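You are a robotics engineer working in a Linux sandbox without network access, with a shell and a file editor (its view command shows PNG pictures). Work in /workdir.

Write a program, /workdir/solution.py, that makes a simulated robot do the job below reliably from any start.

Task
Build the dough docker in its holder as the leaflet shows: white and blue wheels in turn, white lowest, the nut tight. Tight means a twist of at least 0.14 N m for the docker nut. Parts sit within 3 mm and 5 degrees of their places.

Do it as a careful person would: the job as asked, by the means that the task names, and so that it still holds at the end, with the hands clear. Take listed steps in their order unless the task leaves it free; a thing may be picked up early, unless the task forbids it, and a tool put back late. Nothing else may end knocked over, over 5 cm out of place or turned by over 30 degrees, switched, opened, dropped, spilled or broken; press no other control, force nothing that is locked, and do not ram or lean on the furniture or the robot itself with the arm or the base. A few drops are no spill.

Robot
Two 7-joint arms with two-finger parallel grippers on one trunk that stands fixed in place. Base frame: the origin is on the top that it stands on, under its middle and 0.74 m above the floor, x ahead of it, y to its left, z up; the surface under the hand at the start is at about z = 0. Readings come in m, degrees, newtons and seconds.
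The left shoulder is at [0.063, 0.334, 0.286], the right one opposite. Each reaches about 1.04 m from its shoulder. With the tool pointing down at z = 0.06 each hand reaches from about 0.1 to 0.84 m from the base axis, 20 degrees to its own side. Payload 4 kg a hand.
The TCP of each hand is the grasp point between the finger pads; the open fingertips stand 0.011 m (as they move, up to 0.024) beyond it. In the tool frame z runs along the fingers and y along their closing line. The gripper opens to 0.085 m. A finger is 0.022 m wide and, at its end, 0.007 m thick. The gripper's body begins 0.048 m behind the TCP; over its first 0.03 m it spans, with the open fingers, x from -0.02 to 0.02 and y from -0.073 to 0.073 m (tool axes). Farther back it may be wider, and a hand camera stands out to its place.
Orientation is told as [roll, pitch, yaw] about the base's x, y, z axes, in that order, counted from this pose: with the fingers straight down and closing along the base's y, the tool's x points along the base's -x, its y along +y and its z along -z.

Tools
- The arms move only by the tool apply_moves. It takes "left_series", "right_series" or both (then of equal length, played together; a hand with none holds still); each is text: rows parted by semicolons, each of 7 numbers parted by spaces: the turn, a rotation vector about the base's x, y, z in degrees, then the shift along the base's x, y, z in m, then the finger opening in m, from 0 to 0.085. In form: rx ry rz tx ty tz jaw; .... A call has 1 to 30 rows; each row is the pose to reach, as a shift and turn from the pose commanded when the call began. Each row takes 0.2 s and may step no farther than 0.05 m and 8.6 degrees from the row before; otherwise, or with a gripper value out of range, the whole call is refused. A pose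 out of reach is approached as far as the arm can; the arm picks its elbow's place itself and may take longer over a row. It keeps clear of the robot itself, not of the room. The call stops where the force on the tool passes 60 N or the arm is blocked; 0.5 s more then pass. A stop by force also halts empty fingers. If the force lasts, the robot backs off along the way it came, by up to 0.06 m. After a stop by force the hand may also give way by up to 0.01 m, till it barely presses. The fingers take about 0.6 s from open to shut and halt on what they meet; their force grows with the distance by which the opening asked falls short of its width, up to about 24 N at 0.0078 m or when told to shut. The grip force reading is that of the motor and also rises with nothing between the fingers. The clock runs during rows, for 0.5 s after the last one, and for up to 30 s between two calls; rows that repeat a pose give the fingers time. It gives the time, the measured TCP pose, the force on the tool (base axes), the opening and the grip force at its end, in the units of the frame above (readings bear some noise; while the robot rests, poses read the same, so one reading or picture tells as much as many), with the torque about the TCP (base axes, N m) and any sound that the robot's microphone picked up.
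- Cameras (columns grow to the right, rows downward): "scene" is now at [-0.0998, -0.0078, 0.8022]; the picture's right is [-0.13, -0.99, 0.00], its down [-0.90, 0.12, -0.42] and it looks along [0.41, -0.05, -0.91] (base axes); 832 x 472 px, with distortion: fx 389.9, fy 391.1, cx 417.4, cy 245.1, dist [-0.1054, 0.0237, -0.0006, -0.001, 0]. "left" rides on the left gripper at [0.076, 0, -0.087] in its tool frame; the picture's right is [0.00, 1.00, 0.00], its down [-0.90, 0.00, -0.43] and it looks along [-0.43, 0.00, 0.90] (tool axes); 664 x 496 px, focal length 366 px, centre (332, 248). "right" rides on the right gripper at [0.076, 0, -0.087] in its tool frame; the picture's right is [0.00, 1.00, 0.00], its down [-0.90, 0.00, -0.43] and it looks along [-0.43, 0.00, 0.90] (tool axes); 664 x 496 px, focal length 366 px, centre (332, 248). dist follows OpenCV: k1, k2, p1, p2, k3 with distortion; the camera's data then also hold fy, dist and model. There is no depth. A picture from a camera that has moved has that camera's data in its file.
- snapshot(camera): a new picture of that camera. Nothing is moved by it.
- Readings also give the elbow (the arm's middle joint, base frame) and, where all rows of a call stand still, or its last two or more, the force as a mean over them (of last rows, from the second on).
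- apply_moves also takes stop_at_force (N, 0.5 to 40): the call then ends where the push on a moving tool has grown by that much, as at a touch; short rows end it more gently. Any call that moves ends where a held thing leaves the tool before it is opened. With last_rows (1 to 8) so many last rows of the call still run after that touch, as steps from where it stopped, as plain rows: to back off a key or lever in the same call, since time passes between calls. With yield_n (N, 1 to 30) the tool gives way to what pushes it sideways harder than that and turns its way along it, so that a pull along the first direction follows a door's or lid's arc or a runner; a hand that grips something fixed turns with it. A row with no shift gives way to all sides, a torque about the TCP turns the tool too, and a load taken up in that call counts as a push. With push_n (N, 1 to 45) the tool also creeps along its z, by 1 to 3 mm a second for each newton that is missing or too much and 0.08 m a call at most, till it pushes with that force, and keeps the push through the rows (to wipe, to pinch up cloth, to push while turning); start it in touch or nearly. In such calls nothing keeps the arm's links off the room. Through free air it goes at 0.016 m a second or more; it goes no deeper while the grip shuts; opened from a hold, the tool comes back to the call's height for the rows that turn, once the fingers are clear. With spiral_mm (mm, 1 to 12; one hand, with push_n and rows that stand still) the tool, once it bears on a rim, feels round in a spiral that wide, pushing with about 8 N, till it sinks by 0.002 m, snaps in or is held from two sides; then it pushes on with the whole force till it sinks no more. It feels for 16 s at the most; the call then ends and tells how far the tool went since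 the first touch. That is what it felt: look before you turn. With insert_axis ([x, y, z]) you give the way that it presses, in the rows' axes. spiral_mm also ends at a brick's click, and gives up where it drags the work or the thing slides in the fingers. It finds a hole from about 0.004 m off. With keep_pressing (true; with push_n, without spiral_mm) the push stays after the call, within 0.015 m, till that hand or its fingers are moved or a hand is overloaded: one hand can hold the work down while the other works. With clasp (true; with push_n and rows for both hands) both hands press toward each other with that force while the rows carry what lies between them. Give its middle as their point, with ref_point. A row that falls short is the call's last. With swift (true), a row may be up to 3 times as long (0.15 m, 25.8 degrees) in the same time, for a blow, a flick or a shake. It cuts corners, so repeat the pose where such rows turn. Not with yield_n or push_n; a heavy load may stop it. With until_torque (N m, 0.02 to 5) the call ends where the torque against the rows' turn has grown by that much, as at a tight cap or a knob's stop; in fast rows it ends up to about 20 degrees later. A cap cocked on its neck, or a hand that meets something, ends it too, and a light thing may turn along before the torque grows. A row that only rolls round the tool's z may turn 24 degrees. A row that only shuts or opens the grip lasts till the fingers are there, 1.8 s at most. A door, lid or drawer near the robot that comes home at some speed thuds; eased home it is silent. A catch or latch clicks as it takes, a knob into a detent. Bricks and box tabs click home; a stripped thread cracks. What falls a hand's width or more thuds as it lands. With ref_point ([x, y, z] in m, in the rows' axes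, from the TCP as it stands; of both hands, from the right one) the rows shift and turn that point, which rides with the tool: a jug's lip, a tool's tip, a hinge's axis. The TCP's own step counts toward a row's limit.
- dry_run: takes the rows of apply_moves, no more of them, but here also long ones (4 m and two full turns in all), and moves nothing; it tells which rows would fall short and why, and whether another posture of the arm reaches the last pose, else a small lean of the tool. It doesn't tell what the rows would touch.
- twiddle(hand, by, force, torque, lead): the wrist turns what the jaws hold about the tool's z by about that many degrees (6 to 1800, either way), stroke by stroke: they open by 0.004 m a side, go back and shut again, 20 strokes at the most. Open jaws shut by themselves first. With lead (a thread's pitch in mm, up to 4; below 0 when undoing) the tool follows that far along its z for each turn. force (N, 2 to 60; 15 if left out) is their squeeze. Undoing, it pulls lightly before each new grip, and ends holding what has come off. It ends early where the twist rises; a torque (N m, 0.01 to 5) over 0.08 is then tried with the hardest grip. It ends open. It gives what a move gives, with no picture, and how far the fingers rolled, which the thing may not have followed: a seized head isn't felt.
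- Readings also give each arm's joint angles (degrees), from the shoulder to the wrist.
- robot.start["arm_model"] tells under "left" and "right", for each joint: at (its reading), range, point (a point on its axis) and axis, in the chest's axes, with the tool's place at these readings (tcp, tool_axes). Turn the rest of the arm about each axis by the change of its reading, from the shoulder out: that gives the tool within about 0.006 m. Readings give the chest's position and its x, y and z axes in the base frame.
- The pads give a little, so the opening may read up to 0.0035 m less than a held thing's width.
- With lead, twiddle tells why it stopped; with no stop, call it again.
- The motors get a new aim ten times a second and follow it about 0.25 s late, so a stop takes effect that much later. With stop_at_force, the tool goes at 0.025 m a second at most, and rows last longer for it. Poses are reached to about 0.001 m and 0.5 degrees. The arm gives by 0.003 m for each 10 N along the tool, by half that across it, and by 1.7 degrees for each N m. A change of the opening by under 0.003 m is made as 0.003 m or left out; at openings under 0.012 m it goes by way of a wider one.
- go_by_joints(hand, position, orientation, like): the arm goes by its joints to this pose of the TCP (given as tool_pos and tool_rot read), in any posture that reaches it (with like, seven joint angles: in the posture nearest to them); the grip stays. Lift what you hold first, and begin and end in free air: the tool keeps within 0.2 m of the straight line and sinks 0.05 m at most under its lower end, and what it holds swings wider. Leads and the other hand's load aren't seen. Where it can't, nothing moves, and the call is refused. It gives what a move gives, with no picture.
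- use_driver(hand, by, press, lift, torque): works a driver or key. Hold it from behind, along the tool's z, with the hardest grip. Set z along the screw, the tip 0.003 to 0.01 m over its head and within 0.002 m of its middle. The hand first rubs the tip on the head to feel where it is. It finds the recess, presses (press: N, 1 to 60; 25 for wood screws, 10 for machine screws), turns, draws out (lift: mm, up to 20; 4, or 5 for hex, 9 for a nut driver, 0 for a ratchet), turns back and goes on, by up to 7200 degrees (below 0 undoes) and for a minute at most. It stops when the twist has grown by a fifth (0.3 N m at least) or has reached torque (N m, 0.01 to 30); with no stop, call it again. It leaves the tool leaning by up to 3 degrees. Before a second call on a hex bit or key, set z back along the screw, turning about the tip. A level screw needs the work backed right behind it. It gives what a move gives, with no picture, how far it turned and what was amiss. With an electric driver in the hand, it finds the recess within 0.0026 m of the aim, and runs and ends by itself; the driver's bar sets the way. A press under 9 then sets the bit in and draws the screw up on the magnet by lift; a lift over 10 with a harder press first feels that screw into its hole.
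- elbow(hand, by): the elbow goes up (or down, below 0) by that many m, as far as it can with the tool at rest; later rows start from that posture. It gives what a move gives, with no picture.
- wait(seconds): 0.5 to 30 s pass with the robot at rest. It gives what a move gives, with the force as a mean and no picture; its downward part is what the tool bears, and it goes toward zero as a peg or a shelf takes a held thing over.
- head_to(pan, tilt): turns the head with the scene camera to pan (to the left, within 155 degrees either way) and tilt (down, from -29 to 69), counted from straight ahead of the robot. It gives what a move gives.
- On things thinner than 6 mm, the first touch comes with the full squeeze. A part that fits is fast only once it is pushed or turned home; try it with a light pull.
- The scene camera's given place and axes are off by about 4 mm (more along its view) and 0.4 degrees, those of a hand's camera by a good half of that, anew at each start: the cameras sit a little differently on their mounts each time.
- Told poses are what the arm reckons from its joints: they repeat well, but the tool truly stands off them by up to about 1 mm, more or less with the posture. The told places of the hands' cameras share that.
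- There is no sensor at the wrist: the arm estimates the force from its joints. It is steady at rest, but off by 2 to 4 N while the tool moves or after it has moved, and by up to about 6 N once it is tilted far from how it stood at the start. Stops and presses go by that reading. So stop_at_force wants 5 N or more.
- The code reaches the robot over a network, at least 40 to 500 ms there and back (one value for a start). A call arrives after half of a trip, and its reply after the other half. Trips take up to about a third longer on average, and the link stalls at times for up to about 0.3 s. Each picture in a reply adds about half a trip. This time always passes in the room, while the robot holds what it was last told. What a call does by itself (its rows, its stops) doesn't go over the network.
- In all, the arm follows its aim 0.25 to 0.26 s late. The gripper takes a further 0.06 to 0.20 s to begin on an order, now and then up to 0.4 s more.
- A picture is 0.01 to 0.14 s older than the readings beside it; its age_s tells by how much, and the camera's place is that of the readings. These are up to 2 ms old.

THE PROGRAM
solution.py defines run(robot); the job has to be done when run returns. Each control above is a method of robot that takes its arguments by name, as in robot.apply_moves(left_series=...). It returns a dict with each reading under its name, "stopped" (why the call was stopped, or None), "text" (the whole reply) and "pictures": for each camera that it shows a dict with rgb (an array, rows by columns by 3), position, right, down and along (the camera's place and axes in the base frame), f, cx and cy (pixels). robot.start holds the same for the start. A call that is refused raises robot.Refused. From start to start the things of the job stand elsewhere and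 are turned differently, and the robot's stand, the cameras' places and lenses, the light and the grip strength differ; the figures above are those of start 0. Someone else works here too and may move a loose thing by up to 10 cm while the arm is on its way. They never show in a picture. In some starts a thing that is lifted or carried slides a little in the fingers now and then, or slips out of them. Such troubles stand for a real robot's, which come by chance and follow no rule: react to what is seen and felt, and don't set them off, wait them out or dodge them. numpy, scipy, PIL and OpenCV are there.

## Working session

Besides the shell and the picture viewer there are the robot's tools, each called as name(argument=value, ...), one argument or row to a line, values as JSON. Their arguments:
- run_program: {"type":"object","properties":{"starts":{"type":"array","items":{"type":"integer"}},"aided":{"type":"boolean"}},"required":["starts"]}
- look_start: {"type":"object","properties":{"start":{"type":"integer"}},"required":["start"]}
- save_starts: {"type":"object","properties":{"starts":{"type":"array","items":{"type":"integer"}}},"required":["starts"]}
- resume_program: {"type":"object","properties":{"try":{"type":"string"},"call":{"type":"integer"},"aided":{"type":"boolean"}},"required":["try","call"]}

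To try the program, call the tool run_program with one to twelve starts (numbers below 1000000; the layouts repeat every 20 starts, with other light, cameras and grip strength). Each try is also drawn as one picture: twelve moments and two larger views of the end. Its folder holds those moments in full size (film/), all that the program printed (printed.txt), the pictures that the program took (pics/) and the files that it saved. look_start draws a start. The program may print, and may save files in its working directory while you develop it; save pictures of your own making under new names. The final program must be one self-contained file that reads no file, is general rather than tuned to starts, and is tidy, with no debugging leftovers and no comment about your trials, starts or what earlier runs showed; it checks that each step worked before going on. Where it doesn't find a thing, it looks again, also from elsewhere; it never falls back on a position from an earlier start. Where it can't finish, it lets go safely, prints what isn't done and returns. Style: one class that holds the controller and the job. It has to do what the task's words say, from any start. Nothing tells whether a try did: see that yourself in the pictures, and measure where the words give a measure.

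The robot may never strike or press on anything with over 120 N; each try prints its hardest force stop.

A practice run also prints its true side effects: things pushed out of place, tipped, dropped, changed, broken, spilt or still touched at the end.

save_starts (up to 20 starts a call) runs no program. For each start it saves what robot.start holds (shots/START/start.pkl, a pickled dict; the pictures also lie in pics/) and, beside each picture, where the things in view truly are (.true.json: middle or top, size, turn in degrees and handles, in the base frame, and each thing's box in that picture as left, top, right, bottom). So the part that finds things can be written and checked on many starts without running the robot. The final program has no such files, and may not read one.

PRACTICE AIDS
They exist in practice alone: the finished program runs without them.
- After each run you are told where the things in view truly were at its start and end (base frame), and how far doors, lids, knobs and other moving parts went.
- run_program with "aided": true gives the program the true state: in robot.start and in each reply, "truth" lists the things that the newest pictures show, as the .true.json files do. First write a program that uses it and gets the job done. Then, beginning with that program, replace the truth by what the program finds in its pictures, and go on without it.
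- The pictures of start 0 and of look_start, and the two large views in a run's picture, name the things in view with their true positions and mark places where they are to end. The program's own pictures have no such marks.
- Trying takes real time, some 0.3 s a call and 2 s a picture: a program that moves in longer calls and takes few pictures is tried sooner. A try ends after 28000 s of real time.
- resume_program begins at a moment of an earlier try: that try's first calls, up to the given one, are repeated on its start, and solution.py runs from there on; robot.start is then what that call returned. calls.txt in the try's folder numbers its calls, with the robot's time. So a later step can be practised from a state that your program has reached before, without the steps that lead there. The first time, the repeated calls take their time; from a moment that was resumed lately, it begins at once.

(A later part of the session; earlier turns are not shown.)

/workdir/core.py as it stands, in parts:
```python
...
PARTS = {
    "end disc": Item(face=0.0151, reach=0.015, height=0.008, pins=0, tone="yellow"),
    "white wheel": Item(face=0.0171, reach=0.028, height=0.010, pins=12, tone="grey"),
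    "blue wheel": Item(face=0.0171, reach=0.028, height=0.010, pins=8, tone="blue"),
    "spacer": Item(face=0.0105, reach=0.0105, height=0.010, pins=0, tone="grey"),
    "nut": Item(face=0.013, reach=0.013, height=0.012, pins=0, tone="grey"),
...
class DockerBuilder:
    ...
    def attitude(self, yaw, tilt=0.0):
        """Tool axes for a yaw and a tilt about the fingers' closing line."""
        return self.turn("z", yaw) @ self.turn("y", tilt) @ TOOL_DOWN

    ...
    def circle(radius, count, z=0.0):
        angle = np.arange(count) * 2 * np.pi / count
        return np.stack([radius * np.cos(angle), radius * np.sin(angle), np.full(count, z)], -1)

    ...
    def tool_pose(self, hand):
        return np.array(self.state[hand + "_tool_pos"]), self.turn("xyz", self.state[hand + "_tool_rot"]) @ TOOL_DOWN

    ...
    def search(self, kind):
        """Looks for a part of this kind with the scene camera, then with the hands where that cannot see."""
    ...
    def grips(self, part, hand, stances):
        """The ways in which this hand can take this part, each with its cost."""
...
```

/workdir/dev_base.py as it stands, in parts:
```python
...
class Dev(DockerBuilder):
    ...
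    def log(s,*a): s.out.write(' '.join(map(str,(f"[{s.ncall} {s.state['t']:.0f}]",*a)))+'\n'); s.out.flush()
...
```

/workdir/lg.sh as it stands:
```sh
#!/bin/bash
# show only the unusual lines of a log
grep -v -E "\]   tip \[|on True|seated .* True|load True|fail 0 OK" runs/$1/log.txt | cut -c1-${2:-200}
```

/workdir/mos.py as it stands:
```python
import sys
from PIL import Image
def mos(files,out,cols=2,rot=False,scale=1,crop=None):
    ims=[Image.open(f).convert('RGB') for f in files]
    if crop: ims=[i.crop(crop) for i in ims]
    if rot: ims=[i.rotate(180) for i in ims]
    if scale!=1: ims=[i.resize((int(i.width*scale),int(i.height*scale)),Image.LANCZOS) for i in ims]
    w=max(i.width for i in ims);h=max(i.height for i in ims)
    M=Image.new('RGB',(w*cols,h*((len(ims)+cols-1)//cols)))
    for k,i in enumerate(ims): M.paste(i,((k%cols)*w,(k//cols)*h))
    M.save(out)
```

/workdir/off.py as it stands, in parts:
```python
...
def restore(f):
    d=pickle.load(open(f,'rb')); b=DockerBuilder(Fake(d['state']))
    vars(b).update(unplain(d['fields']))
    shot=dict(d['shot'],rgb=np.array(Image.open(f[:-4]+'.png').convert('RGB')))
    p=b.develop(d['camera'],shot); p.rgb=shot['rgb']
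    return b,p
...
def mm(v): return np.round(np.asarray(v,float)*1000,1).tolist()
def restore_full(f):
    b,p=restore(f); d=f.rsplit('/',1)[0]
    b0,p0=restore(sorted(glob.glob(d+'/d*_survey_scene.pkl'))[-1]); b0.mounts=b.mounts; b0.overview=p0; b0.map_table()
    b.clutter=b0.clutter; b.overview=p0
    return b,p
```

run_program(
  starts=[11,1,2,3,6,9,13,15,16,18],
  aided=true,
)

```text
start 11: the program ran to its end; ended at 739 s after 326 calls; force stops 0; side effects: none; picture: runs/012_start11/film.png
truly, at the start (base frame, m): end disc middle [0.41, -0.072, 0.004], turned -87.0 degrees; white pin wheel middle [0.129, 0.159, 0.005], turned 165.0 degrees; wheel spacer middle [0.19, -0.424, 0.005], turned 91.0 degrees; blue pin wheel middle [0.274, -0.11, 0.005], turned 147.0 degrees; wheel spacer middle [0.411, -0.125, 0.005], turned 147.0 degrees; white pin wheel middle [0.376, 0.015, 0.005], turned -20.0 degrees; wheel spacer middle [0.277, -0.293, 0.005], turned -178.0 degrees; blue pin wheel middle [0.23, 0.153, 0.005], turned -146.0 degrees; wheel spacer middle [0.298, -0.426, 0.005], turned -148.0 degrees; white pin wheel middle [0.278, 0.004, 0.005], turned -28.0 degrees; wheel spacer middle [0.105, -0.163, 0.005], turned -99.0 degrees; blue pin wheel middle [0.387, 0.121, 0.005], turned 124.0 degrees; end disc middle [0.273, -0.363, 0.004], turned -122.0 degrees; docker nut middle [0.248, -0.199, 0.006], turned -170.0 degrees; leaflet middle [0.555, -0.193, 0.133], turned -93.0 degrees; docker frame middle [0.345, -0.222, 0.097], turned -90.0 degrees
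truly, at the end (base frame, m): white pin wheel middle [0.345, -0.133, 0.13], turned 105.0 degrees; blue pin wheel middle [0.345, -0.133, 0.071], turned -21.0 degrees; white pin wheel middle [0.345, -0.133, 0.09], turned -45.0 degrees; blue pin wheel middle [0.345, -0.133, 0.15], turned 158.0 degrees; white pin wheel middle [0.345, -0.133, 0.051], turned -44.0 degrees; blue pin wheel middle [0.345, -0.132, 0.11], turned 67.0 degrees; end disc middle [0.345, -0.133, 0.159], turned -111.0 degrees; docker nut middle [0.345, -0.133, 0.172], turned -108.0 degrees
The dough docker is built and its nut is tight.
real 2459

start 1: the program ran to its end; ended at 617 s after 294 calls; force stops 0; side effects: none; picture: runs/012_start1/film.png
truly, at the start (base frame, m): end disc middle [0.238, 0.031, 0.004], turned 15.0 degrees; white pin wheel middle [0.309, 0.251, 0.005], turned 91.0 degrees; wheel spacer middle [0.412, 0.211, 0.005], turned -26.0 degrees; blue pin wheel middle [0.327, 0.158, 0.005], turned -78.0 degrees; wheel spacer middle [0.256, -0.172, 0.005], turned 122.0 degrees; white pin wheel middle [0.465, 0.048, 0.005], turned -10.0 degrees; wheel spacer middle [0.235, -0.115, 0.005], turned -164.0 degrees; blue pin wheel middle [0.397, 0.285, 0.005], turned 88.0 degrees; wheel spacer middle [0.287, 0.02, 0.005], turned -65.0 degrees; white pin wheel middle [0.442, 0.142, 0.005], turned -120.0 degrees; wheel spacer middle [0.425, -0.214, 0.005], turned -133.0 degrees; blue pin wheel middle [0.494, 0.301, 0.005], turned 47.0 degrees; end disc middle [0.169, 0.027, 0.004], turned -180.0 degrees; docker nut middle [0.307, -0.172, 0.006], turned -152.0 degrees; docker frame middle [0.395, -0.072, 0.097], turned -90.0 degrees; copper hopper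 middle [0.44, 0.458, 0.022], turned -90.0 degrees
truly, at the end (base frame, m): end disc middle [0.395, 0.018, 0.159], turned 32.0 degrees; white pin wheel middle [0.395, 0.018, 0.13], turned 74.0 degrees; blue pin wheel middle [0.396, 0.018, 0.071], turned -117.0 degrees; white pin wheel middle [0.395, 0.018, 0.051], turned -15.0 degrees; blue pin wheel middle [0.395, 0.018, 0.11], turned 22.0 degrees; white pin wheel middle [0.395, 0.018, 0.09], turned -135.0 degrees; blue pin wheel middle [0.395, 0.018, 0.15], turned -24.0 degrees; docker nut middle [0.395, 0.018, 0.172], turned -122.0 degrees
The dough docker is built and its nut is tight.
real 2246

start 2: the program ran to its end; ended at 787 s after 313 calls; force stops 0; side effects: none; picture: runs/012_start2/film.png
truly, at the start (base frame, m): end disc middle [0.231, -0.125, 0.004], turned 168.0 degrees; white pin wheel middle [0.273, -0.298, 0.005], turned -177.0 degrees; wheel spacer middle [0.256, -0.211, 0.005], turned -136.0 degrees; blue pin wheel middle [0.222, -0.039, 0.005], turned 111.0 degrees; wheel spacer middle [0.412, -0.166, 0.005], turned -38.0 degrees; white pin wheel middle [0.371, 0.066, 0.005], turned -44.0 degrees; wheel spacer middle [0.181, -0.221, 0.005], turned 178.0 degrees; blue pin wheel middle [0.02, 0.156, 0.005], turned -166.0 degrees; wheel spacer middle [0.426, -0.282, 0.005], turned 139.0 degrees; white pin wheel middle [0.203, 0.264, 0.005], turned 34.0 degrees; wheel spacer middle [0.099, -0.197, 0.005], turned 120.0 degrees; blue pin wheel middle [0.275, 0.102, 0.005], turned 11.0 degrees; end disc middle [0.424, -0.013, 0.004], turned 70.0 degrees; docker nut middle [0.365, -0.325, 0.006], turned 97.0 degrees; docker frame middle [0.345, -0.122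, 0.097], turned -90.0 degrees; leaflet middle [0.564, -0.052, 0.133], turned -90.0 degrees
truly, at the end (base frame, m): end disc middle [0.346, -0.032, 0.159], turned 141.0 degrees; white pin wheel middle [0.345, -0.032, 0.13], turned 165.0 degrees; blue pin wheel middle [0.345, -0.032, 0.071], turned 115.0 degrees; white pin wheel middle [0.345, -0.033, 0.051], turned -74.0 degrees; blue pin wheel middle [0.346, -0.032, 0.15], turned 158.0 degrees; white pin wheel middle [0.345, -0.032, 0.09], turned 15.0 degrees; wheel spacer middle [0.345, -0.032, 0.14], turned 104.0 degrees; blue pin wheel middle [0.345, -0.032, 0.11], turned 23.0 degrees; docker nut middle [0.345, -0.032, 0.172], turned -174.0 degrees
The dough docker is built and its nut is tight.
real 2510

start 3: the program ran to its end; ended at 725 s after 314 calls; force stops 0; side effects: none; picture: runs/012_start3/film.png
truly, at the start (base frame, m): end disc middle [0.115, -0.081, 0.004], turned -34.0 degrees; white pin wheel middle [0.297, 0.005, 0.005], turned -77.0 degrees; wheel spacer middle [0.079, -0.2, 0.005], turned -56.0 degrees; blue pin wheel middle [0.413, -0.136, 0.005], turned -113.0 degrees; wheel spacer middle [0.244, -0.19, 0.005], turned 96.0 degrees; white pin wheel middle [0.263, 0.116, 0.005], turned 46.0 degrees; wheel spacer middle [0.283, -0.306, 0.005], turned 15.0 degrees; blue pin wheel middle [0.103, 0.168, 0.005], turned 31.0 degrees; wheel spacer middle [0.162, -0.24, 0.005], turned 54.0 degrees; white pin wheel middle [0.395, 0.055, 0.005], turned -10.0 degrees; wheel spacer middle [0.243, -0.064, 0.005], turned 60.0 degrees; blue pin wheel middle [0.399, 0.15, 0.005], turned 121.0 degrees; end disc middle [0.222, -0.365, 0.004], turned -124.0 degrees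; docker nut middle [0.369, -0.434, 0.006], turned 89.0 degrees; docker frame middle [0.345, -0.222, 0.097], turned -90.0 degrees; leaflet middle [0.564, -0.152, 0.133], turned -90.0 degrees
truly, at the end (base frame, m): white pin wheel middle [0.346, -0.133, 0.051], turned -89.0 degrees; blue pin wheel middle [0.345, -0.133, 0.071], turned -113.0 degrees; white pin wheel middle [0.345, -0.133, 0.13], turned 14.0 degrees; blue pin wheel middle [0.345, -0.133, 0.15], turned 23.0 degrees; white pin wheel middle [0.345, -0.133, 0.09], turned -45.0 degrees; blue pin wheel middle [0.345, -0.133, 0.11], turned 70.0 degrees; end disc middle [0.345, -0.133, 0.159], turned -70.0 degrees; docker nut middle [0.345, -0.133, 0.172], turned 144.0 degrees
The dough docker is built and its nut is tight.
real 2433

start 6: the program ran to its end; ended at 660 s after 310 calls; force stops 0; side effects: none; picture: runs/012_start6/film.png
truly, at the start (base frame, m): end disc middle [0.359, -0.272, 0.004], turned -124.0 degrees; white pin wheel middle [0.107, -0.188, 0.005], turned -86.0 degrees; wheel spacer middle [0.033, 0.107, 0.005], turned -17.0 degrees; blue pin wheel middle [0.249, 0.099, 0.005], turned 179.0 degrees; wheel spacer middle [0.19, 0.084, 0.005], turned -65.0 degrees; white pin wheel middle [0.36, -0.021, 0.005], turned -91.0 degrees; wheel spacer middle [0.251, 0.043, 0.005], turned -75.0 degrees; blue pin wheel middle [0.125, 0.138, 0.005], turned 110.0 degrees; wheel spacer middle [0.311, 0.039, 0.005], turned -107.0 degrees; white pin wheel middle [0.288, 0.251, 0.005], turned 148.0 degrees; wheel spacer middle [0.139, -0.282, 0.005], turned 135.0 degrees; blue pin wheel middle [0.196, -0.032, 0.005], turned 157.0 degrees; end disc middle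 [0.087, 0.04, 0.004], turned 61.0 degrees; docker nut middle [0.193, -0.135, 0.006], turned 178.0 degrees; docker frame middle [0.295, -0.122, 0.097], turned -90.0 degrees; leaflet middle [0.518, -0.037, 0.133], turned -89.0 degrees
truly, at the end (base frame, m): white pin wheel middle [0.295, -0.032, 0.13], turned -105.0 degrees; blue pin wheel middle [0.295, -0.032, 0.11], turned 157.0 degrees; white pin wheel middle [0.295, -0.032, 0.051], turned -77.0 degrees; blue pin wheel middle [0.295, -0.032, 0.15], turned 70.0 degrees; white pin wheel middle [0.295, -0.032, 0.09], turned 134.0 degrees; blue pin wheel middle [0.295, -0.032, 0.071], turned 114.0 degrees; end disc middle [0.295, -0.032, 0.159], turned 26.0 degrees; docker nut middle [0.295, -0.032, 0.172], turned -121.0 degrees
The dough docker is built and its nut is tight.
real 2403

start 9: the program ran to its end; ended at 699 s after 328 calls; force stops 0; side effects: none; picture: runs/012_start9/film.png
truly, at the start (base frame, m): end disc middle [0.109, -0.101, 0.004], turned -146.0 degrees; white pin wheel middle [0.189, 0.236, 0.005], turned -9.0 degrees; wheel spacer middle [0.003, 0.149, 0.005], turned -62.0 degrees; blue pin wheel middle [0.167, -0.024, 0.005], turned 138.0 degrees; wheel spacer middle [0.254, 0.064, 0.005], turned -85.0 degrees; white pin wheel middle [0.33, 0.307, 0.005], turned -19.0 degrees; wheel spacer middle [0.429, -0.153, 0.005], turned 116.0 degrees; blue pin wheel middle [0.166, 0.365, 0.005], turned -177.0 degrees; wheel spacer middle [0.362, 0.147, 0.005], turned -119.0 degrees; white pin wheel middle [0.281, 0.208, 0.005], turned 38.0 degrees; wheel spacer middle [0.25, -0.158, 0.005], turned -34.0 degrees; blue pin wheel middle [0.465, 0.332, 0.005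], turned -102.0 degrees; end disc middle [0.406, 0.218, 0.004], turned -119.0 degrees; docker nut middle [0.151, 0.147, 0.006], turned 24.0 degrees; docker frame middle [0.345, -0.022, 0.097], turned -90.0 degrees; leaflet middle [0.565, 0.066, 0.133], turned -88.0 degrees
truly, at the end (base frame, m): end disc middle [0.345, 0.067, 0.159], turned -135.0 degrees; white pin wheel middle [0.345, 0.068, 0.13], turned -45.0 degrees; blue pin wheel middle [0.345, 0.068, 0.071], turned 158.0 degrees; white pin wheel middle [0.345, 0.067, 0.09], turned -45.0 degrees; blue pin wheel middle [0.345, 0.068, 0.15], turned -154.0 degrees; white pin wheel middle [0.345, 0.068, 0.051], turned 15.0 degrees; blue pin wheel middle [0.345, 0.068, 0.11], turned 158.0 degrees; docker nut middle [0.345, 0.068, 0.172], turned -15.0 degrees
The dough docker is built and its nut is tight.
real 2217

start 13: the program ran to its end; ended at 747 s after 313 calls; force stops 0; side effects: none; picture: runs/012_start13/film.png
truly, at the start (base frame, m): end disc middle [0.285, -0.214, 0.004], turned 66.0 degrees; white pin wheel middle [0.086, 0.176, 0.005], turned 111.0 degrees; wheel spacer middle [0.481, 0.157, 0.005], turned -144.0 degrees; blue pin wheel middle [0.342, 0.26, 0.005], turned -90.0 degrees; wheel spacer middle [0.343, 0.019, 0.005], turned -151.0 degrees; white pin wheel middle [0.47, 0.084, 0.005], turned 172.0 degrees; wheel spacer middle [0.411, -0.125, 0.005], turned -158.0 degrees; blue pin wheel middle [0.274, 0.005, 0.005], turned -71.0 degrees; wheel spacer middle [0.216, 0.139, 0.005], turned 154.0 degrees; white pin wheel middle [0.466, 0.243, 0.005], turned -151.0 degrees; wheel spacer middle [0.341, 0.192, 0.005], turned 136.0 degrees; blue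 pin wheel middle [0.455, 0.409, 0.005], turned -12.0 degrees; end disc middle [0.317, 0.09, 0.004], turned 70.0 degrees; docker nut middle [0.124, -0.049, 0.006], turned 15.0 degrees; docker frame middle [0.395, 0.028, 0.097], turned -90.0 degrees; copper hopper middle [0.44, 0.558, 0.022], turned -90.0 degrees
truly, at the end (base frame, m): end disc middle [0.395, 0.117, 0.159], turned 138.0 degrees; white pin wheel middle [0.395, 0.117, 0.09], turned 110.0 degrees; blue pin wheel middle [0.395, 0.117, 0.071], turned -57.0 degrees; white pin wheel middle [0.395, 0.117, 0.051], turned 166.0 degrees; blue pin wheel middle [0.395, 0.117, 0.11], turned -112.0 degrees; white pin wheel middle [0.395, 0.117, 0.13], turned 165.0 degrees; blue pin wheel middle [0.395, 0.117, 0.15], turned -67.0 degrees; docker nut middle [0.395, 0.117, 0.172], turned 85.0 degrees
The dough docker is built and its nut is tight.
real 2232

start 15: the program ran to its end; ended at 526 s after 303 calls; force stops 0; side effects: none; picture: runs/012_start15/film.png
truly, at the start (base frame, m): end disc middle [0.417, 0.208, 0.004], turned -169.0 degrees; white pin wheel middle [0.16, 0.298, 0.005], turned 6.0 degrees; wheel spacer middle [0.417, 0.101, 0.005], turned -104.0 degrees; blue pin wheel middle [0.265, 0.292, 0.005], turned 146.0 degrees; wheel spacer middle [0.093, -0.054, 0.005], turned 180.0 degrees; white pin wheel middle [0.189, 0.414, 0.005], turned -102.0 degrees; wheel spacer middle [0.247, -0.048, 0.005], turned 15.0 degrees; wheel spacer middle [0.17, -0.145, 0.005], turned 131.0 degrees; white pin wheel middle [0.257, 0.204, 0.005], turned 90.0 degrees; wheel spacer middle [0.218, 0.032, 0.005], turned -47.0 degrees; blue pin wheel middle [0.371, 0.41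, 0.005], turned 169.0 degrees; end disc middle [0.354, -0.138, 0.004], turned -29.0 degrees; docker nut middle [0.168, 0.071, 0.006], turned -75.0 degrees; docker frame middle [0.345, 0.078, 0.097], turned -90.0 degrees; leaflet middle [0.559, 0.155, 0.133], turned -89.0 degrees
truly, at the end (base frame, m): end disc middle [0.345, 0.167, 0.042], turned 138.0 degrees; white pin wheel middle [0.345, 0.167, 0.09], turned 15.0 degrees; blue pin wheel middle [0.345, 0.168, 0.071], turned 155.0 degrees; wheel spacer middle [0.345, 0.167, 0.14], turned -146.0 degrees; white pin wheel middle [0.345, 0.167, 0.13], turned -105.0 degrees; blue pin wheel middle [0.083, 0.427, 0.005], turned -109.0 degrees; white pin wheel middle [0.345, 0.167, 0.051], turned -45.0 degrees; blue pin wheel middle [0.345, 0.167, 0.11], turned 113.0 degrees; end disc middle [0.354, -0.138, 0.004], turned -29.0 degrees; docker nut middle [0.168, 0.071, 0.006], turned -75.0 degrees
Not done: no blue wheel could be found and taken. Still to go on the axle: blue wheel, end disc, nut.
real 1032

start 16: the program ran to its end; ended at 680 s after 320 calls; force stops 0; side effects: none; picture: runs/012_start16/film.png
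truly, at the start (base frame, m): end disc middle [0.237, -0.223, 0.004], turned -67.0 degrees; white pin wheel middle [0.364, 0.137, 0.005], turned -56.0 degrees; wheel spacer middle [0.48, -0.154, 0.005], turned 113.0 degrees; blue pin wheel middle [0.527, 0.214, 0.005], turned 112.0 degrees; wheel spacer middle [0.141, -0.052, 0.005], turned 44.0 degrees; white pin wheel middle [0.461, 0.085, 0.005], turned -127.0 degrees; wheel spacer middle [0.184, -0.183, 0.005], turned -15.0 degrees; blue pin wheel middle [0.106, 0.103, 0.005], turned 115.0 degrees; wheel spacer middle [0.3, -0.257, 0.005], turned 100.0 degrees; white pin wheel middle [0.248, 0.104, 0.005], turned 174.0 degrees; wheel spacer middle [0.306, -0.047, 0.005], turned 113.0 degrees; blue pin wheel middle [0.47, -0.064, 0.005], turned 114.0 degrees; end disc middle [0.263, -0.117, 0.004], turned -101.0 degrees; docker nut middle [0.307, -0.195, 0.006], turned -108.0 degrees; docker frame middle [0.395, -0.172, 0.097], turned -90.0 degrees; leaflet middle [0.621, -0.103, 0.133], turned -90.0 degrees
truly, at the end (base frame, m): white pin wheel middle [0.395, -0.082, 0.09], turned -77.0 degrees; blue pin wheel middle [0.395, -0.082, 0.11], turned 67.0 degrees; white pin wheel middle [0.395, -0.082, 0.051], turned -165.0 degrees; blue pin wheel middle [0.395, -0.082, 0.15], turned 68.0 degrees; white pin wheel middle [0.395, -0.082, 0.13], turned 135.0 degrees; blue pin wheel middle [0.395, -0.082, 0.071], turned 113.0 degrees; end disc middle [0.395, -0.082, 0.159], turned -71.0 degrees; docker nut middle [0.395, -0.082, 0.172], turned 33.0 degrees
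The dough docker is built and its nut is tight.
real 2333

start 18: the program ran to its end; ended at 713 s after 328 calls; force stops 0; side effects: none; picture: runs/012_start18/film.png
truly, at the start (base frame, m): end disc middle [0.173, -0.07, 0.004], turned 65.0 degrees; white pin wheel middle [0.119, 0.06, 0.005], turned -90.0 degrees; wheel spacer middle [0.228, -0.046, 0.005], turned 114.0 degrees; blue pin wheel middle [0.29, 0.184, 0.005], turned 96.0 degrees; wheel spacer middle [0.151, -0.119, 0.005], turned -5.0 degrees; white pin wheel middle [0.325, 0.095, 0.005], turned 101.0 degrees; wheel spacer middle [0.145, -0.182, 0.005], turned -171.0 degrees; blue pin wheel middle [0.076, 0.211, 0.005], turned -18.0 degrees; wheel spacer middle [0.383, -0.112, 0.005], turned 115.0 degrees; white pin wheel middle [0.211, 0.117, 0.005], turned -1.0 degrees; wheel spacer middle [0.232, -0.315, 0.005], turned -25.0 degrees; blue pin wheel middle [0.083, -0.054, 0.005], turned -86.0 degrees; end disc middle [0.145, -0.268, 0.004], turned -37.0 degrees; docker nut middle [0.313, -0.291, 0.006], turned 68.0 degrees; leaflet middle [0.516, -0.046, 0.133], turned -90.0 degrees; docker frame middle [0.295, -0.122, 0.097], turned -90.0 degrees
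truly, at the end (base frame, m): white pin wheel middle [0.295, -0.032, 0.13], turned -75.0 degrees; blue pin wheel middle [0.295, -0.032, 0.071], turned 112.0 degrees; white pin wheel middle [0.295, -0.032, 0.09], turned 76.0 degrees; blue pin wheel middle [0.295, -0.032, 0.11], turned 25.0 degrees; white pin wheel middle [0.295, -0.032, 0.051], turned -14.0 degrees; blue pin wheel middle [0.295, -0.032, 0.15], turned -62.0 degrees; end disc middle [0.294, -0.032, 0.159], turned -44.0 degrees; docker nut middle [0.295, -0.032, 0.172], turned 121.0 degrees
The dough docker is built and its nut is tight.
real 2309
```

```bash
cd /workdir; sort -k2 -n mem.log | tail -2; for s in 11 1 2 3 6 9 13 15 16 18; do echo "== $s"; ./lg.sh 012_start$s 250 | grep -v -E "calibrated|survey|twiddle|tw real|fail 0 no 0" | sed -e 's/; the commanded pose now lies on the row.s line, as f//' ; done; grep -E "twiddle|tw real" runs/012_start3/log.txt | cut -c1-170
```

```text
12:22:07 2091 3.28 21
12:21:07 2121 2.55 21
== 11
[226 390] SET DOWN right
[229 398]    apply_moves STOP row 4 (right hand): the held thing left the tool; the commanded pose is now the measured one [0.2076, -0.0937, 0.0418] [1.8, 0.8, 1.0] []
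[304 507]    apply_moves STOP row 5 (left hand): force changed by as much as was askeda [0.3464, -0.1323, 0.1974] [0.2, 1.3, 2.2] []
== 1
[271 384]    apply_moves STOP row 5 (left hand): force changed by as much as was askeda [0.3964, 0.0174, 0.1986] [1.6, 2.0, 3.7] []
== 2
[112 222] take right white wheel [205.1, 265.3] moved [0.0, 0.0] yaw -161 tilt 0 room 22 fail 1 no 0.0683
[114 224] take right white wheel [221.6, 217.2] moved [0.0, 0.0] yaw -155 tilt 0 room 47 fail 1 no 0.0683
[291 543]    apply_moves STOP row 5 (right hand): force changed by as much as was asked [0.3475, -0.0331, 0.1977] [-0.3, -1.1, -0.1] []
== 3
[293 487]    apply_moves STOP row 5 (right hand): force changed by as much as was asked [0.3456, -0.1326, 0.198] [0.8, 1.6, 0.4] []
== 6
[283 421]    apply_moves STOP row 9 (left hand): force changed by as much as was askeda [0.2964, -0.0324, 0.1996] [1.1, 2.0, 1.4] []
[287 426]    apply_moves STOP row 5 (left hand): force changed by as much as was askeda [0.2964, -0.0321, 0.1982] [0.7, 1.3, 2.5] []
== 9
[201 317] take right white wheel [188.3, 238.7] moved [0.0, 0.0] yaw -113 tilt 0 room 19 fail 1 no 0.0684
[203 319] take right white wheel [199.0, 194.2] moved [0.0, 0.0] yaw -145 tilt 0 room 49 fail 1 no 0.0684
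[247 375] SET DOWN right
[307 462]    apply_moves STOP row 4 (right hand): force changed by as much as was asked [0.3451, 0.0683, 0.1988] [-0.5, -0.2, 1.0] []
== 13
[217 382] take left spacer [342.9, 18.7] moved [0.0, 0.0] yaw 180 tilt 8 room 2 fail 1 no 0.0327
[217 382] SEARCH spacer
[220 388]   truth [{'centre': [0.343, 0.019, 0.005], 'size': [0.021, 0.02, 0.01], 'yaw': -151.0, 'tilt': 0, 'foot_top_z': [0.0, 0.01]}]
[220 388] search -> True
[228 410] take left spacer [342.7, 19.9] moved [0.6, -0.0] yaw 2 tilt -8 room 9 fail 1 OK 0.0208
[287 506]    apply_moves STOP row 9 (left hand): force changed by as much as was askeda [0.3949, 0.1179, 0.1987] [0.3, -1.1, 0.8] []
[291 511]    apply_moves STOP row 4 (left hand): force changed by as much as was askeda [0.3951, 0.1179, 0.1987] [0.6, -1.0, 1.0] []
== 15
[206 366] SET DOWN left
[209 374]    apply_moves STOP row 12 (left hand): force changed by as much as was asked [0.3233, 0.2815, 0.0243] [2.2, 0.0, 1.6] []
[248 437] SEARCH blue wheel
[250 440]   truth [{'centre': [0.083, 0.427, 0.005], 'size': [0.056, 0.056, 0.01], 'yaw': -109.0, 'tilt': 0, 'foot_top_z': [0.0, 0.01]}]
[302 523] search -> False
== 16
[29 61] take right end disc [262.8, -118.0] moved [0.0, -0.2] yaw -110 tilt 0 room 46 fail 1 no 0.0424
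[31 63] take right end disc [262.8, -118.2] moved [0.0, 0.0] yaw -150 tilt 0 room 34 fail 2 no 0.0424
[298 452]    apply_moves STOP row 5 (left hand): force changed by as much as was askeda [0.394, -0.083, 0.1978] [-0.1, -0.3, 0.5] []
== 18
[115 196] take right white wheel [324.9, 94.5] moved [0.0, 0.0] yaw -154 tilt 0 room 45 fail 1 no 0.0683
[117 198] take right white wheel [322.5, 114.8] moved [0.0, 0.0] yaw -154 tilt 0 room 54 fail 1 no 0.068
[249 403] SET DOWN left
[302 478]    apply_moves STOP row 9 (left hand): force changed by as much as was askeda [0.2947, -0.0321, 0.1987] [1.1, 1.8, 1.6] []
[306 482]    apply_moves STOP row 4 (left hand): force changed by as much as was askeda [0.2948, -0.0321, 0.1987] [1.0, 1.8, 1.6] []
[294 508]    twiddle   [0.344, -0.1321, 0.1974] [-0.1, 2.4, 0.3] ['fingers rolled: 300.0', 'strokes: 3']
[294 508]   tw real 166 [-0.36, 0.02, -0.07] [-0.1, 0.2, 60.1] 0.0391
[296 540]    twiddle   [0.3461, -0.1337, 0.1953] [-0.5, 2.6, -1.2] ['fingers rolled: 300.0', 'strokes: 3']
[296 540]   tw real 190 [-0.38, -0.06, 0.07] [0.1, -0.1, 119.9] 0.0391
[298 572]    twiddle   [0.3453, -0.1323, 0.1953] [1.5, 0.2, -1.6] ['fingers rolled: 300.0', 'strokes: 3']
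[298 572]   tw real 213 [0.03, 0.21, 0.03] [-0.3, 0.2, -179.8] 0.0391
[300 594]    twiddle   [0.3453, -0.1326, 0.1942] [-2.0, 0.2, -1.4] ['fingers rolled: 300.0', 'strokes: 3']
[300 594]   tw real 175 [-0.06, -0.33, -0.02] [0.0, -0.4, 60.1] 0.0391
[302 626]    twiddle   [0.3456, -0.1323, 0.1926] [-1.0, -1.4, 0.1] ['fingers rolled: 300.0', 'strokes: 3']
[302 626]   tw real 143 [0.14, -0.09, -0.06] [0.8, 0.2, 120.0] 0.0391
[304 657]    twiddle   [0.3456, -0.1328, 0.1917] [-1.3, 2.2, 0.3] ['fingers rolled: 300.0', 'strokes: 3']
[304 657]   tw real 162 [-0.39, -0.13, -0.06] [-0.2, 0.0, 179.9] 0.0391
[306 680]    twiddle   [0.3444, -0.1325, 0.1907] [-0.3, 1.0, -0.3] ['fingers rolled: 300.0', 'strokes: 3']
[306 680]   tw real 135 [-0.18, 0.08, -0.1] [-0.4, -0.1, 59.5] 0.0391
[308 706]    twiddle STOP the twist at the wrist rose to the torque asked for [0.3453, -0.133, 0.191] [-0.4, 0.2, 2.1] ['fingers rolled: 62.0', 'strokes: 2']
[308 706]   tw real 114 [-0.13, -0.01, 0.01] [-0.2, -0.3, -144.0] 0.0391
[310 718]    twiddle STOP the twist at the wrist rose to the torque asked for [0.3451, -0.1328, 0.1906] [0.6, 1.8, 3.0] ['fingers rolled: 2.0', 'strokes: 2']
[310 718]   tw real 54 [-0.27, 0.1, 0.05] [0.0, 0.1, -146.0] 0.0391
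```

```bash
cd /workdir && python - <<'E'
import re,glob,numpy as np
for f in sorted(glob.glob('runs/01[12]_*/log.txt')):
    L=open(f).read().split('\n')
    for i,l in enumerate(L):
        m=re.search(r'load (\w+) (\[.*?\]) -> (\[.*?\]) (\S+)',l)
        if m:
            a,b=np.array(eval(m[2])),np.array(eval(m[3]))
            if m[1]!='True' or np.abs(a-b).max()>2.2 or abs(float(m[4])) not in (0,8): print(f[5:-8],l,'|',L[i-1][10:70])
E
grep -A8 "SET DOWN" runs/012_start11/log.txt | cut -c1-150; grep -B1 "SET DOWN" runs/012_*/log.txt | grep take | cut -c1-150; grep -B3 -A3 "^\[29 61" runs/012_start16/log.txt | cut -c1-150; ls runs/012_start15 | grep search | grep png | tr '\n' ' '; ls runs/012_start16 | grep -E "d00(2|3).*png" | tr '\n' ' '
```

```text
012_start1 [247 352]   load True [-0.5, -0.0, 21.2] -> [-0.4, 0.2, 18.7] 0 0.0283 | take left end disc [239.0, 29.7] moved [0.1, 0.0] yaw 160 ti
012_start16 [274 412]   load True [0.4, 0.0, 21.1] -> [-2.0, 0.1, 22.6] 0 0.0289 | take left end disc [197.7, -132.6] moved [0.4, 0.2] yaw 146 
012_start18 [198 330]   load True [0.5, 0.0, 20.4] -> [-1.2, 0.2, 22.9] 0 0.0205 | take left spacer [149.5, -119.0] moved [-0.1, -0.3] yaw 170 
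012_start6 [103 164]   load True [0.2, 0.0, 20.1] -> [-0.6, -0.2, 22.4] 0 0.0209 | take right spacer [251.6, 42.5] moved [-0.4, -0.0] yaw -100 
[226 390] SET DOWN right
[229 398]    apply_moves STOP row 4 (right hand): the held thing left the tool; the commanded pose is now the measured one [0.2076, -0.0937, 0.0418] [
[234 406] take right spacer [200.0, -100.0] moved [-7.1, 6.1] yaw -160 tilt 0 room 39 fail 0 no 0.0329
[241 415] take right spacer [192.9, -93.9] moved [-0.1, 0.0] yaw -140 tilt 0 room 59 fail 0 OK 0.02
[243 417]   load True [0.0, -0.0, 20.5] -> [-1.3, -0.2, 21.9] 0 0.02
[243 417]   tip [344.9, -132.4]
[245 422]   on True
[250 427] seated 10 spacer True 
[258 439] take right blue wheel [229.7, 153.0] moved [-0.2, -0.0] yaw -123 tilt 0 room 53 fail 0 OK 0.0531
runs/012_start11/log.txt-[226 390] take right spacer [189.7, -424.4] moved [-0.0, 0.3] yaw 180 tilt -25 room 52 fail 0 OK 0.0207
runs/012_start15/log.txt-[206 366] take left white wheel [189.1, 414.2] moved [-0.8, -1.1] yaw 169 tilt -25 room 56 fail 0 OK 0.056
runs/012_start18/log.txt-[249 403] take left blue wheel [81.6, -54.7] moved [-0.1, 0.4] yaw 139 tilt -8 room 8 fail 0 OK 0.0559
runs/012_start9/log.txt-[247 375] take right blue wheel [165.1, 366.3] moved [0.4, -0.8] yaw 138 tilt -25 room 12 fail 0 OK 0.056
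[22 43]   tip [395.2, -83.2]
[22 43]   tip [395.2, -83.4]
[22 43] calibrated right {'right': ([-0.6, -1.2, 1.9], [-0.02, 0.02, 0.01]), 'scene': ([1.5, -0.9, 5.2], [-0.09, 0.24, 0.28])} holder [394.7, -83.3] {
[29 61] take right end disc [262.8, -118.0] moved [0.0, -0.2] yaw -110 tilt 0 room 46 fail 1 no 0.0424
[31 63] take right end disc [262.8, -118.2] moved [0.0, 0.0] yaw -150 tilt 0 room 34 fail 2 no 0.0424
[48 93]   tip [393.4, -83.0]
[48 93]   tip [393.6, -83.1]
d0250_search_scene.png d0253_search_left.png d0255_search_left.png d0257_search_left.png d0259_search_left.png d0261_search_left.png d0263_search_left.png d0265_search_left.png d0267_search_left.png d0269_search_left.png d0271_search_left.png d0273_search_left.png d0275_search_left.png d0277_search_left.png d0279_search_left.png d0281_search_left.png d0283_search_left.png d0286_search_left.png d0288_search_left.png d0290_search_left.png d0292_search_left.png d0294_search_left.png d0296_search_left.png d0298_search_left.png d0300_search_left.png d0020_calibrate_right.png d0022_calibrate_right.png d0025_take_up_right.png d0028_take_up_right.png d0031_take_up_right.png d0036_calibrate_left.png d0038_calibrate_left.png 
```

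```bash
cd /workdir && python -c "
from mos import mos
d='runs/012_start15/'
mos([d+f for f in ['d0250_search_scene.png','d0253_search_left.png','d0263_search_left.png','d0275_search_left.png','d0286_search_left.png','d0300_search_left.png']],'/tmp/a.png',3,scale=0.75)
d='runs/012_start16/'
import glob
mos([d+f for f in ['d0025_take_up_right.png','d0028_take_up_right.png','d0031_take_up_right.png']]+glob.glob('runs/012_start13/d0217*png'),'/tmp/b.png',2,scale=0.8)
"; cat > t21.py <<'E'
from off import *
for f in sorted(glob.glob('runs/012_start15/d0*search*.pkl')):
    b,p=restore(f); print(f[-22:],mm(b.tool_pose('left')[0]),b.state['left_tool_rot'][2],[(q.kind,mm(q.xy)) for q in b.parts if q.kind=='blue wheel'])
E
python t21.py | sed -n '1,3p;8,25p' | cut -c1-150
```

```text
d0250_search_scene.pkl [408.3, 328.8, 656.0] -134.7 [('blue wheel', [82.3, 427.1])]
/d0253_search_left.pkl [232.4, 196.3, 235.2] 149.8 [('blue wheel', [82.3, 427.1])]
/d0255_search_left.pkl [352.6, 196.5, 234.6] 149.9 [('blue wheel', [82.2, 426.1])]
/d0265_search_left.pkl [319.5, 5.2, 234.7] 120.1 [('blue wheel', [82.4, 426.0])]
/d0267_search_left.pkl [321.1, 38.6, 234.8] 120.1 [('blue wheel', [82.4, 426.0])]
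/d0269_search_left.pkl [362.2, 143.7, 234.8] 150.2 [('blue wheel', [82.4, 426.0])]
/d0271_search_left.pkl [392.2, 76.6, 234.6] 150.1 [('blue wheel', [82.4, 426.0])]
/d0273_search_left.pkl [362.1, 184.3, 234.7] 150.1 [('blue wheel', [82.4, 426.0])]
/d0275_search_left.pkl [362.3, 223.7, 234.4] 150.1 [('blue wheel', [81.2, 426.6])]
/d0277_search_left.pkl [441.1, 119.1, 235.3] 120.1 [('blue wheel', [81.3, 426.8])]
/d0279_search_left.pkl [441.5, 78.8, 235.1] 120.1 [('blue wheel', [81.3, 426.8])]
/d0281_search_left.pkl [441.4, 158.1, 234.4] 120.1 [('blue wheel', [81.3, 426.8])]
/d0283_search_left.pkl [361.9, 263.0, 235.3] 150.1 [('blue wheel', [81.3, 426.8])]
/d0286_search_left.pkl [441.8, 39.5, 234.9] 119.9 [('blue wheel', [80.9, 426.3])]
/d0288_search_left.pkl [482.5, 143.5, 234.4] 149.8 [('blue wheel', [80.9, 426.3])]
/d0290_search_left.pkl [532.2, 176.5, 234.2] 149.8 [('blue wheel', [80.9, 426.3])]
/d0292_search_left.pkl [531.8, 216.0, 235.0] 149.8 [('blue wheel', [80.9, 426.3])]
/d0294_search_left.pkl [532.7, 136.8, 235.2] 149.9 [('blue wheel', [80.9, 426.3])]
/d0296_search_left.pkl [501.5, 124.3, 234.9] 149.8 [('blue wheel', [80.9, 426.3])]
/d0298_search_left.pkl [512.8, 76.9, 235.3] 149.8 [('blue wheel', [80.9, 426.3])]
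/d0300_search_left.pkl [482.1, 183.3, 235.4] 149.9 [('blue wheel', [80.9, 426.3])]
```

View /tmp/a.png

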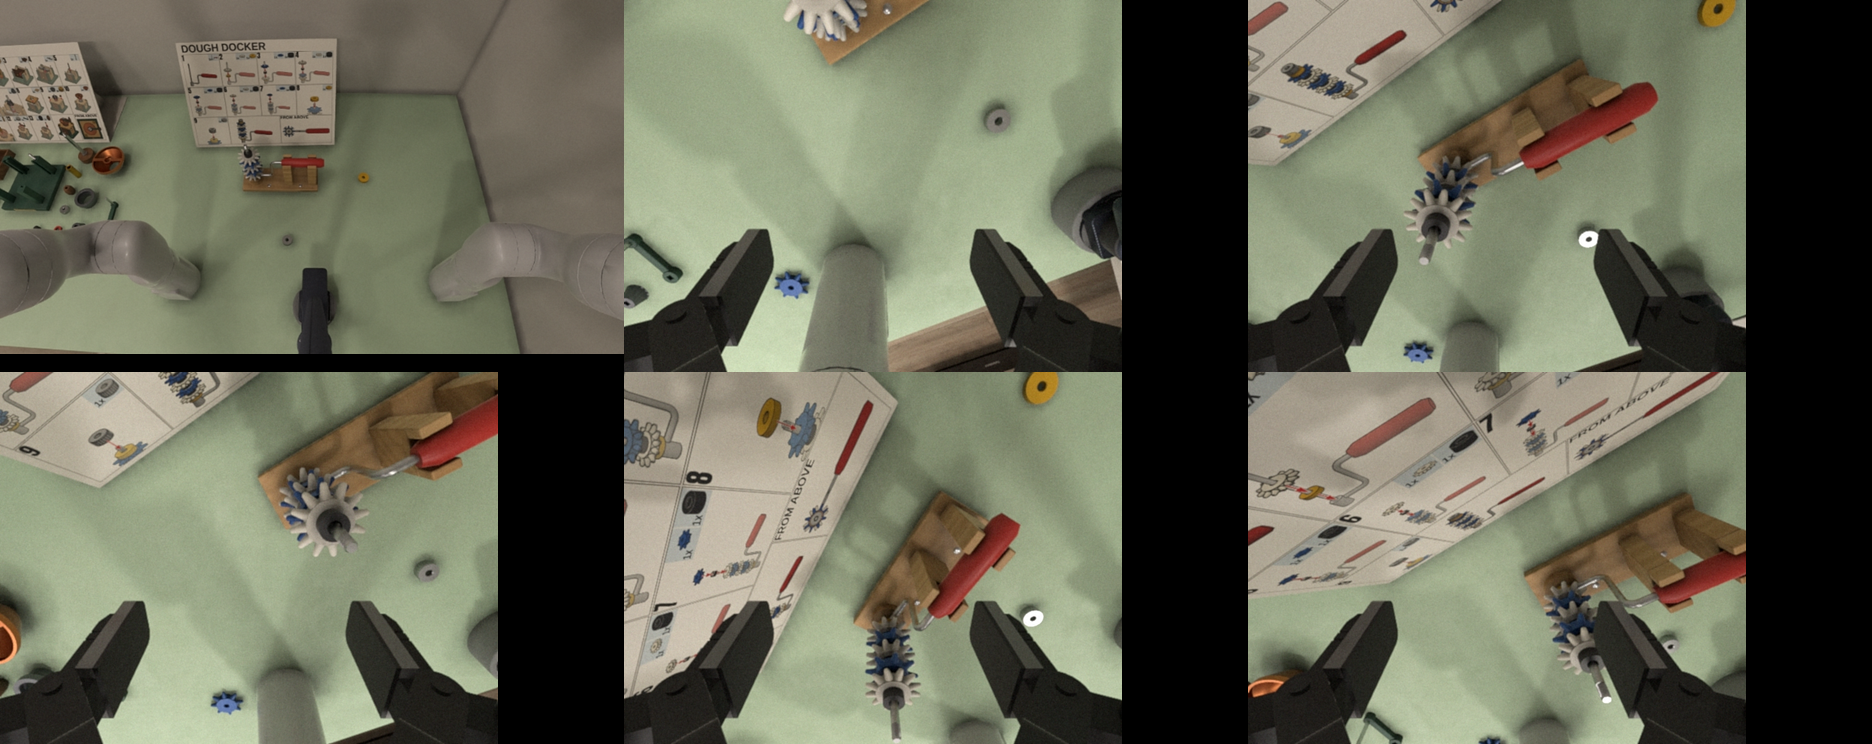

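View /tmp/b.png

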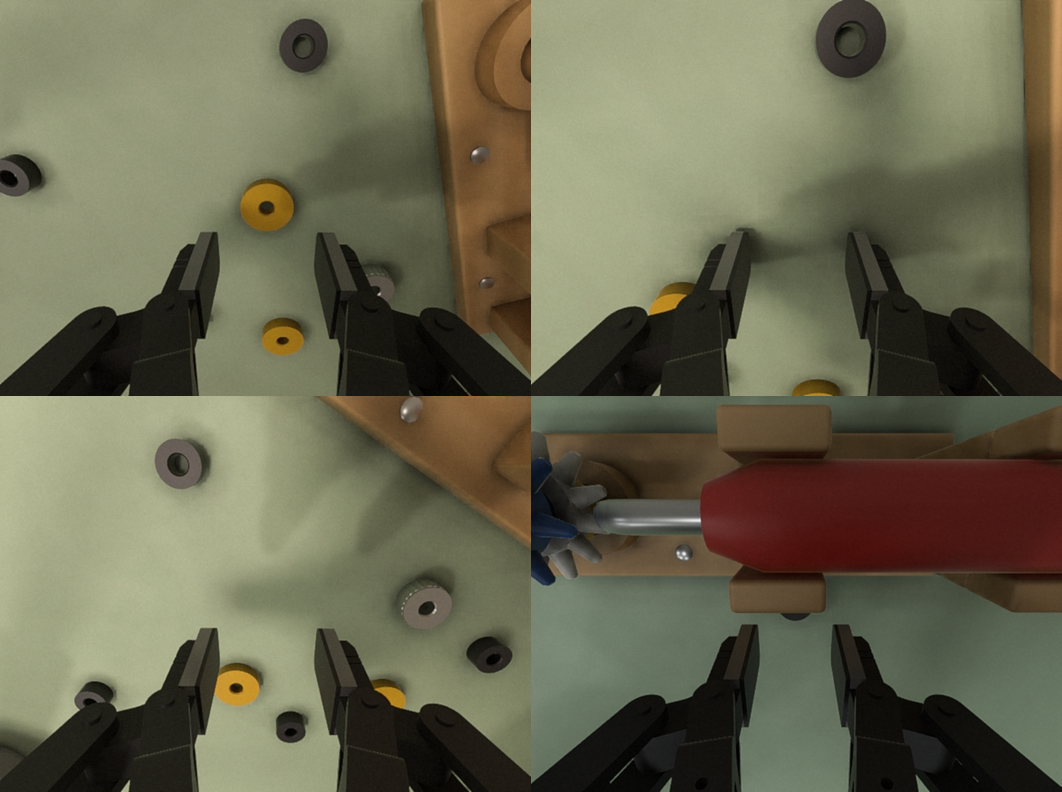

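```bash
cd /workdir && cat > t22.py <<'E'
from off import *
b,p=restore_full('runs/012_start15/d0250_search_scene.pkl')
part=[q for q in b.parts if q.kind=='blue wheel'][0]
cl=b.clutter
for clut in (cl,None):
  b.clutter=clut
  for t in (16,-16,25,-25,35,-35,45,-45):
    g=b.grips(part,'left',[(t,0)]); print(clut is not None,t,len(g),[(int(np.degrees(np.arctan2(-x.attitude[0,1],x.attitude[1,1]))),int(x.room*1000)) for x in g])
import matplotlib
E
python t22.py 2>&1 | grep -v -i -E "matplotlib|Traceback|File" | cut -c1-200; cat > t23.py <<'E'
from off import *
b,p=restore_full('runs/012_start15/d0250_search_scene.pkl')
c=b.clutter; h=(c.field<0).sum(2)
im=np.zeros(h.shape+(3,),np.uint8); im[...,0]=np.clip(h*12+60*(h>0),0,255); im[...,2]=c.unseen*120
im=cv2.resize(im[::-1,::-1],None,fx=6,fy=6,interpolation=0)
for q in b.parts:
    r,cc=(q.xy-c.origin[:2])/c.cell; cv2.circle(im,(int((189.5-cc)*6),int((99.5-r)*6)),int(PARTS[q.kind].reach*600),(0,255,0),1)
Image.fromarray(im).save('/tmp/a.png')
E
python t23.py
```

```text
True 16 0 []
True -16 0 []
True 25 0 []
True -25 0 []
True 35 0 []
True -35 10 [(-154, 12), (-142, 17), (-131, 24), (-120, 11), (-109, 39), (-97, 39), (-86, 32), (-75, 24), (-64, 18), (-52, 12)]
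True 45 0 []
True -45 8 [(-165, 8), (-97, 40), (-86, 33), (-75, 25), (-64, 18), (-52, 13), (-41, 9), (-30, 2)]
False 16 0 []
False -16 0 []
False 25 0 []
False -25 0 []
False 35 0 []
False -35 10 [(-154, 12), (-142, 17), (-131, 24), (-120, 31), (-109, 39), (-97, 39), (-86, 32), (-75, 24), (-64, 18), (-52, 12)]
False 45 0 []
False -45 13 [(-165, 8), (-154, 12), (-142, 18), (-131, 25), (-120, 32), (-109, 40), (-97, 40), (-86, 33), (-75, 25), (-64, 18), (-52, 13), (-41, 9), (-30, 2)]
```

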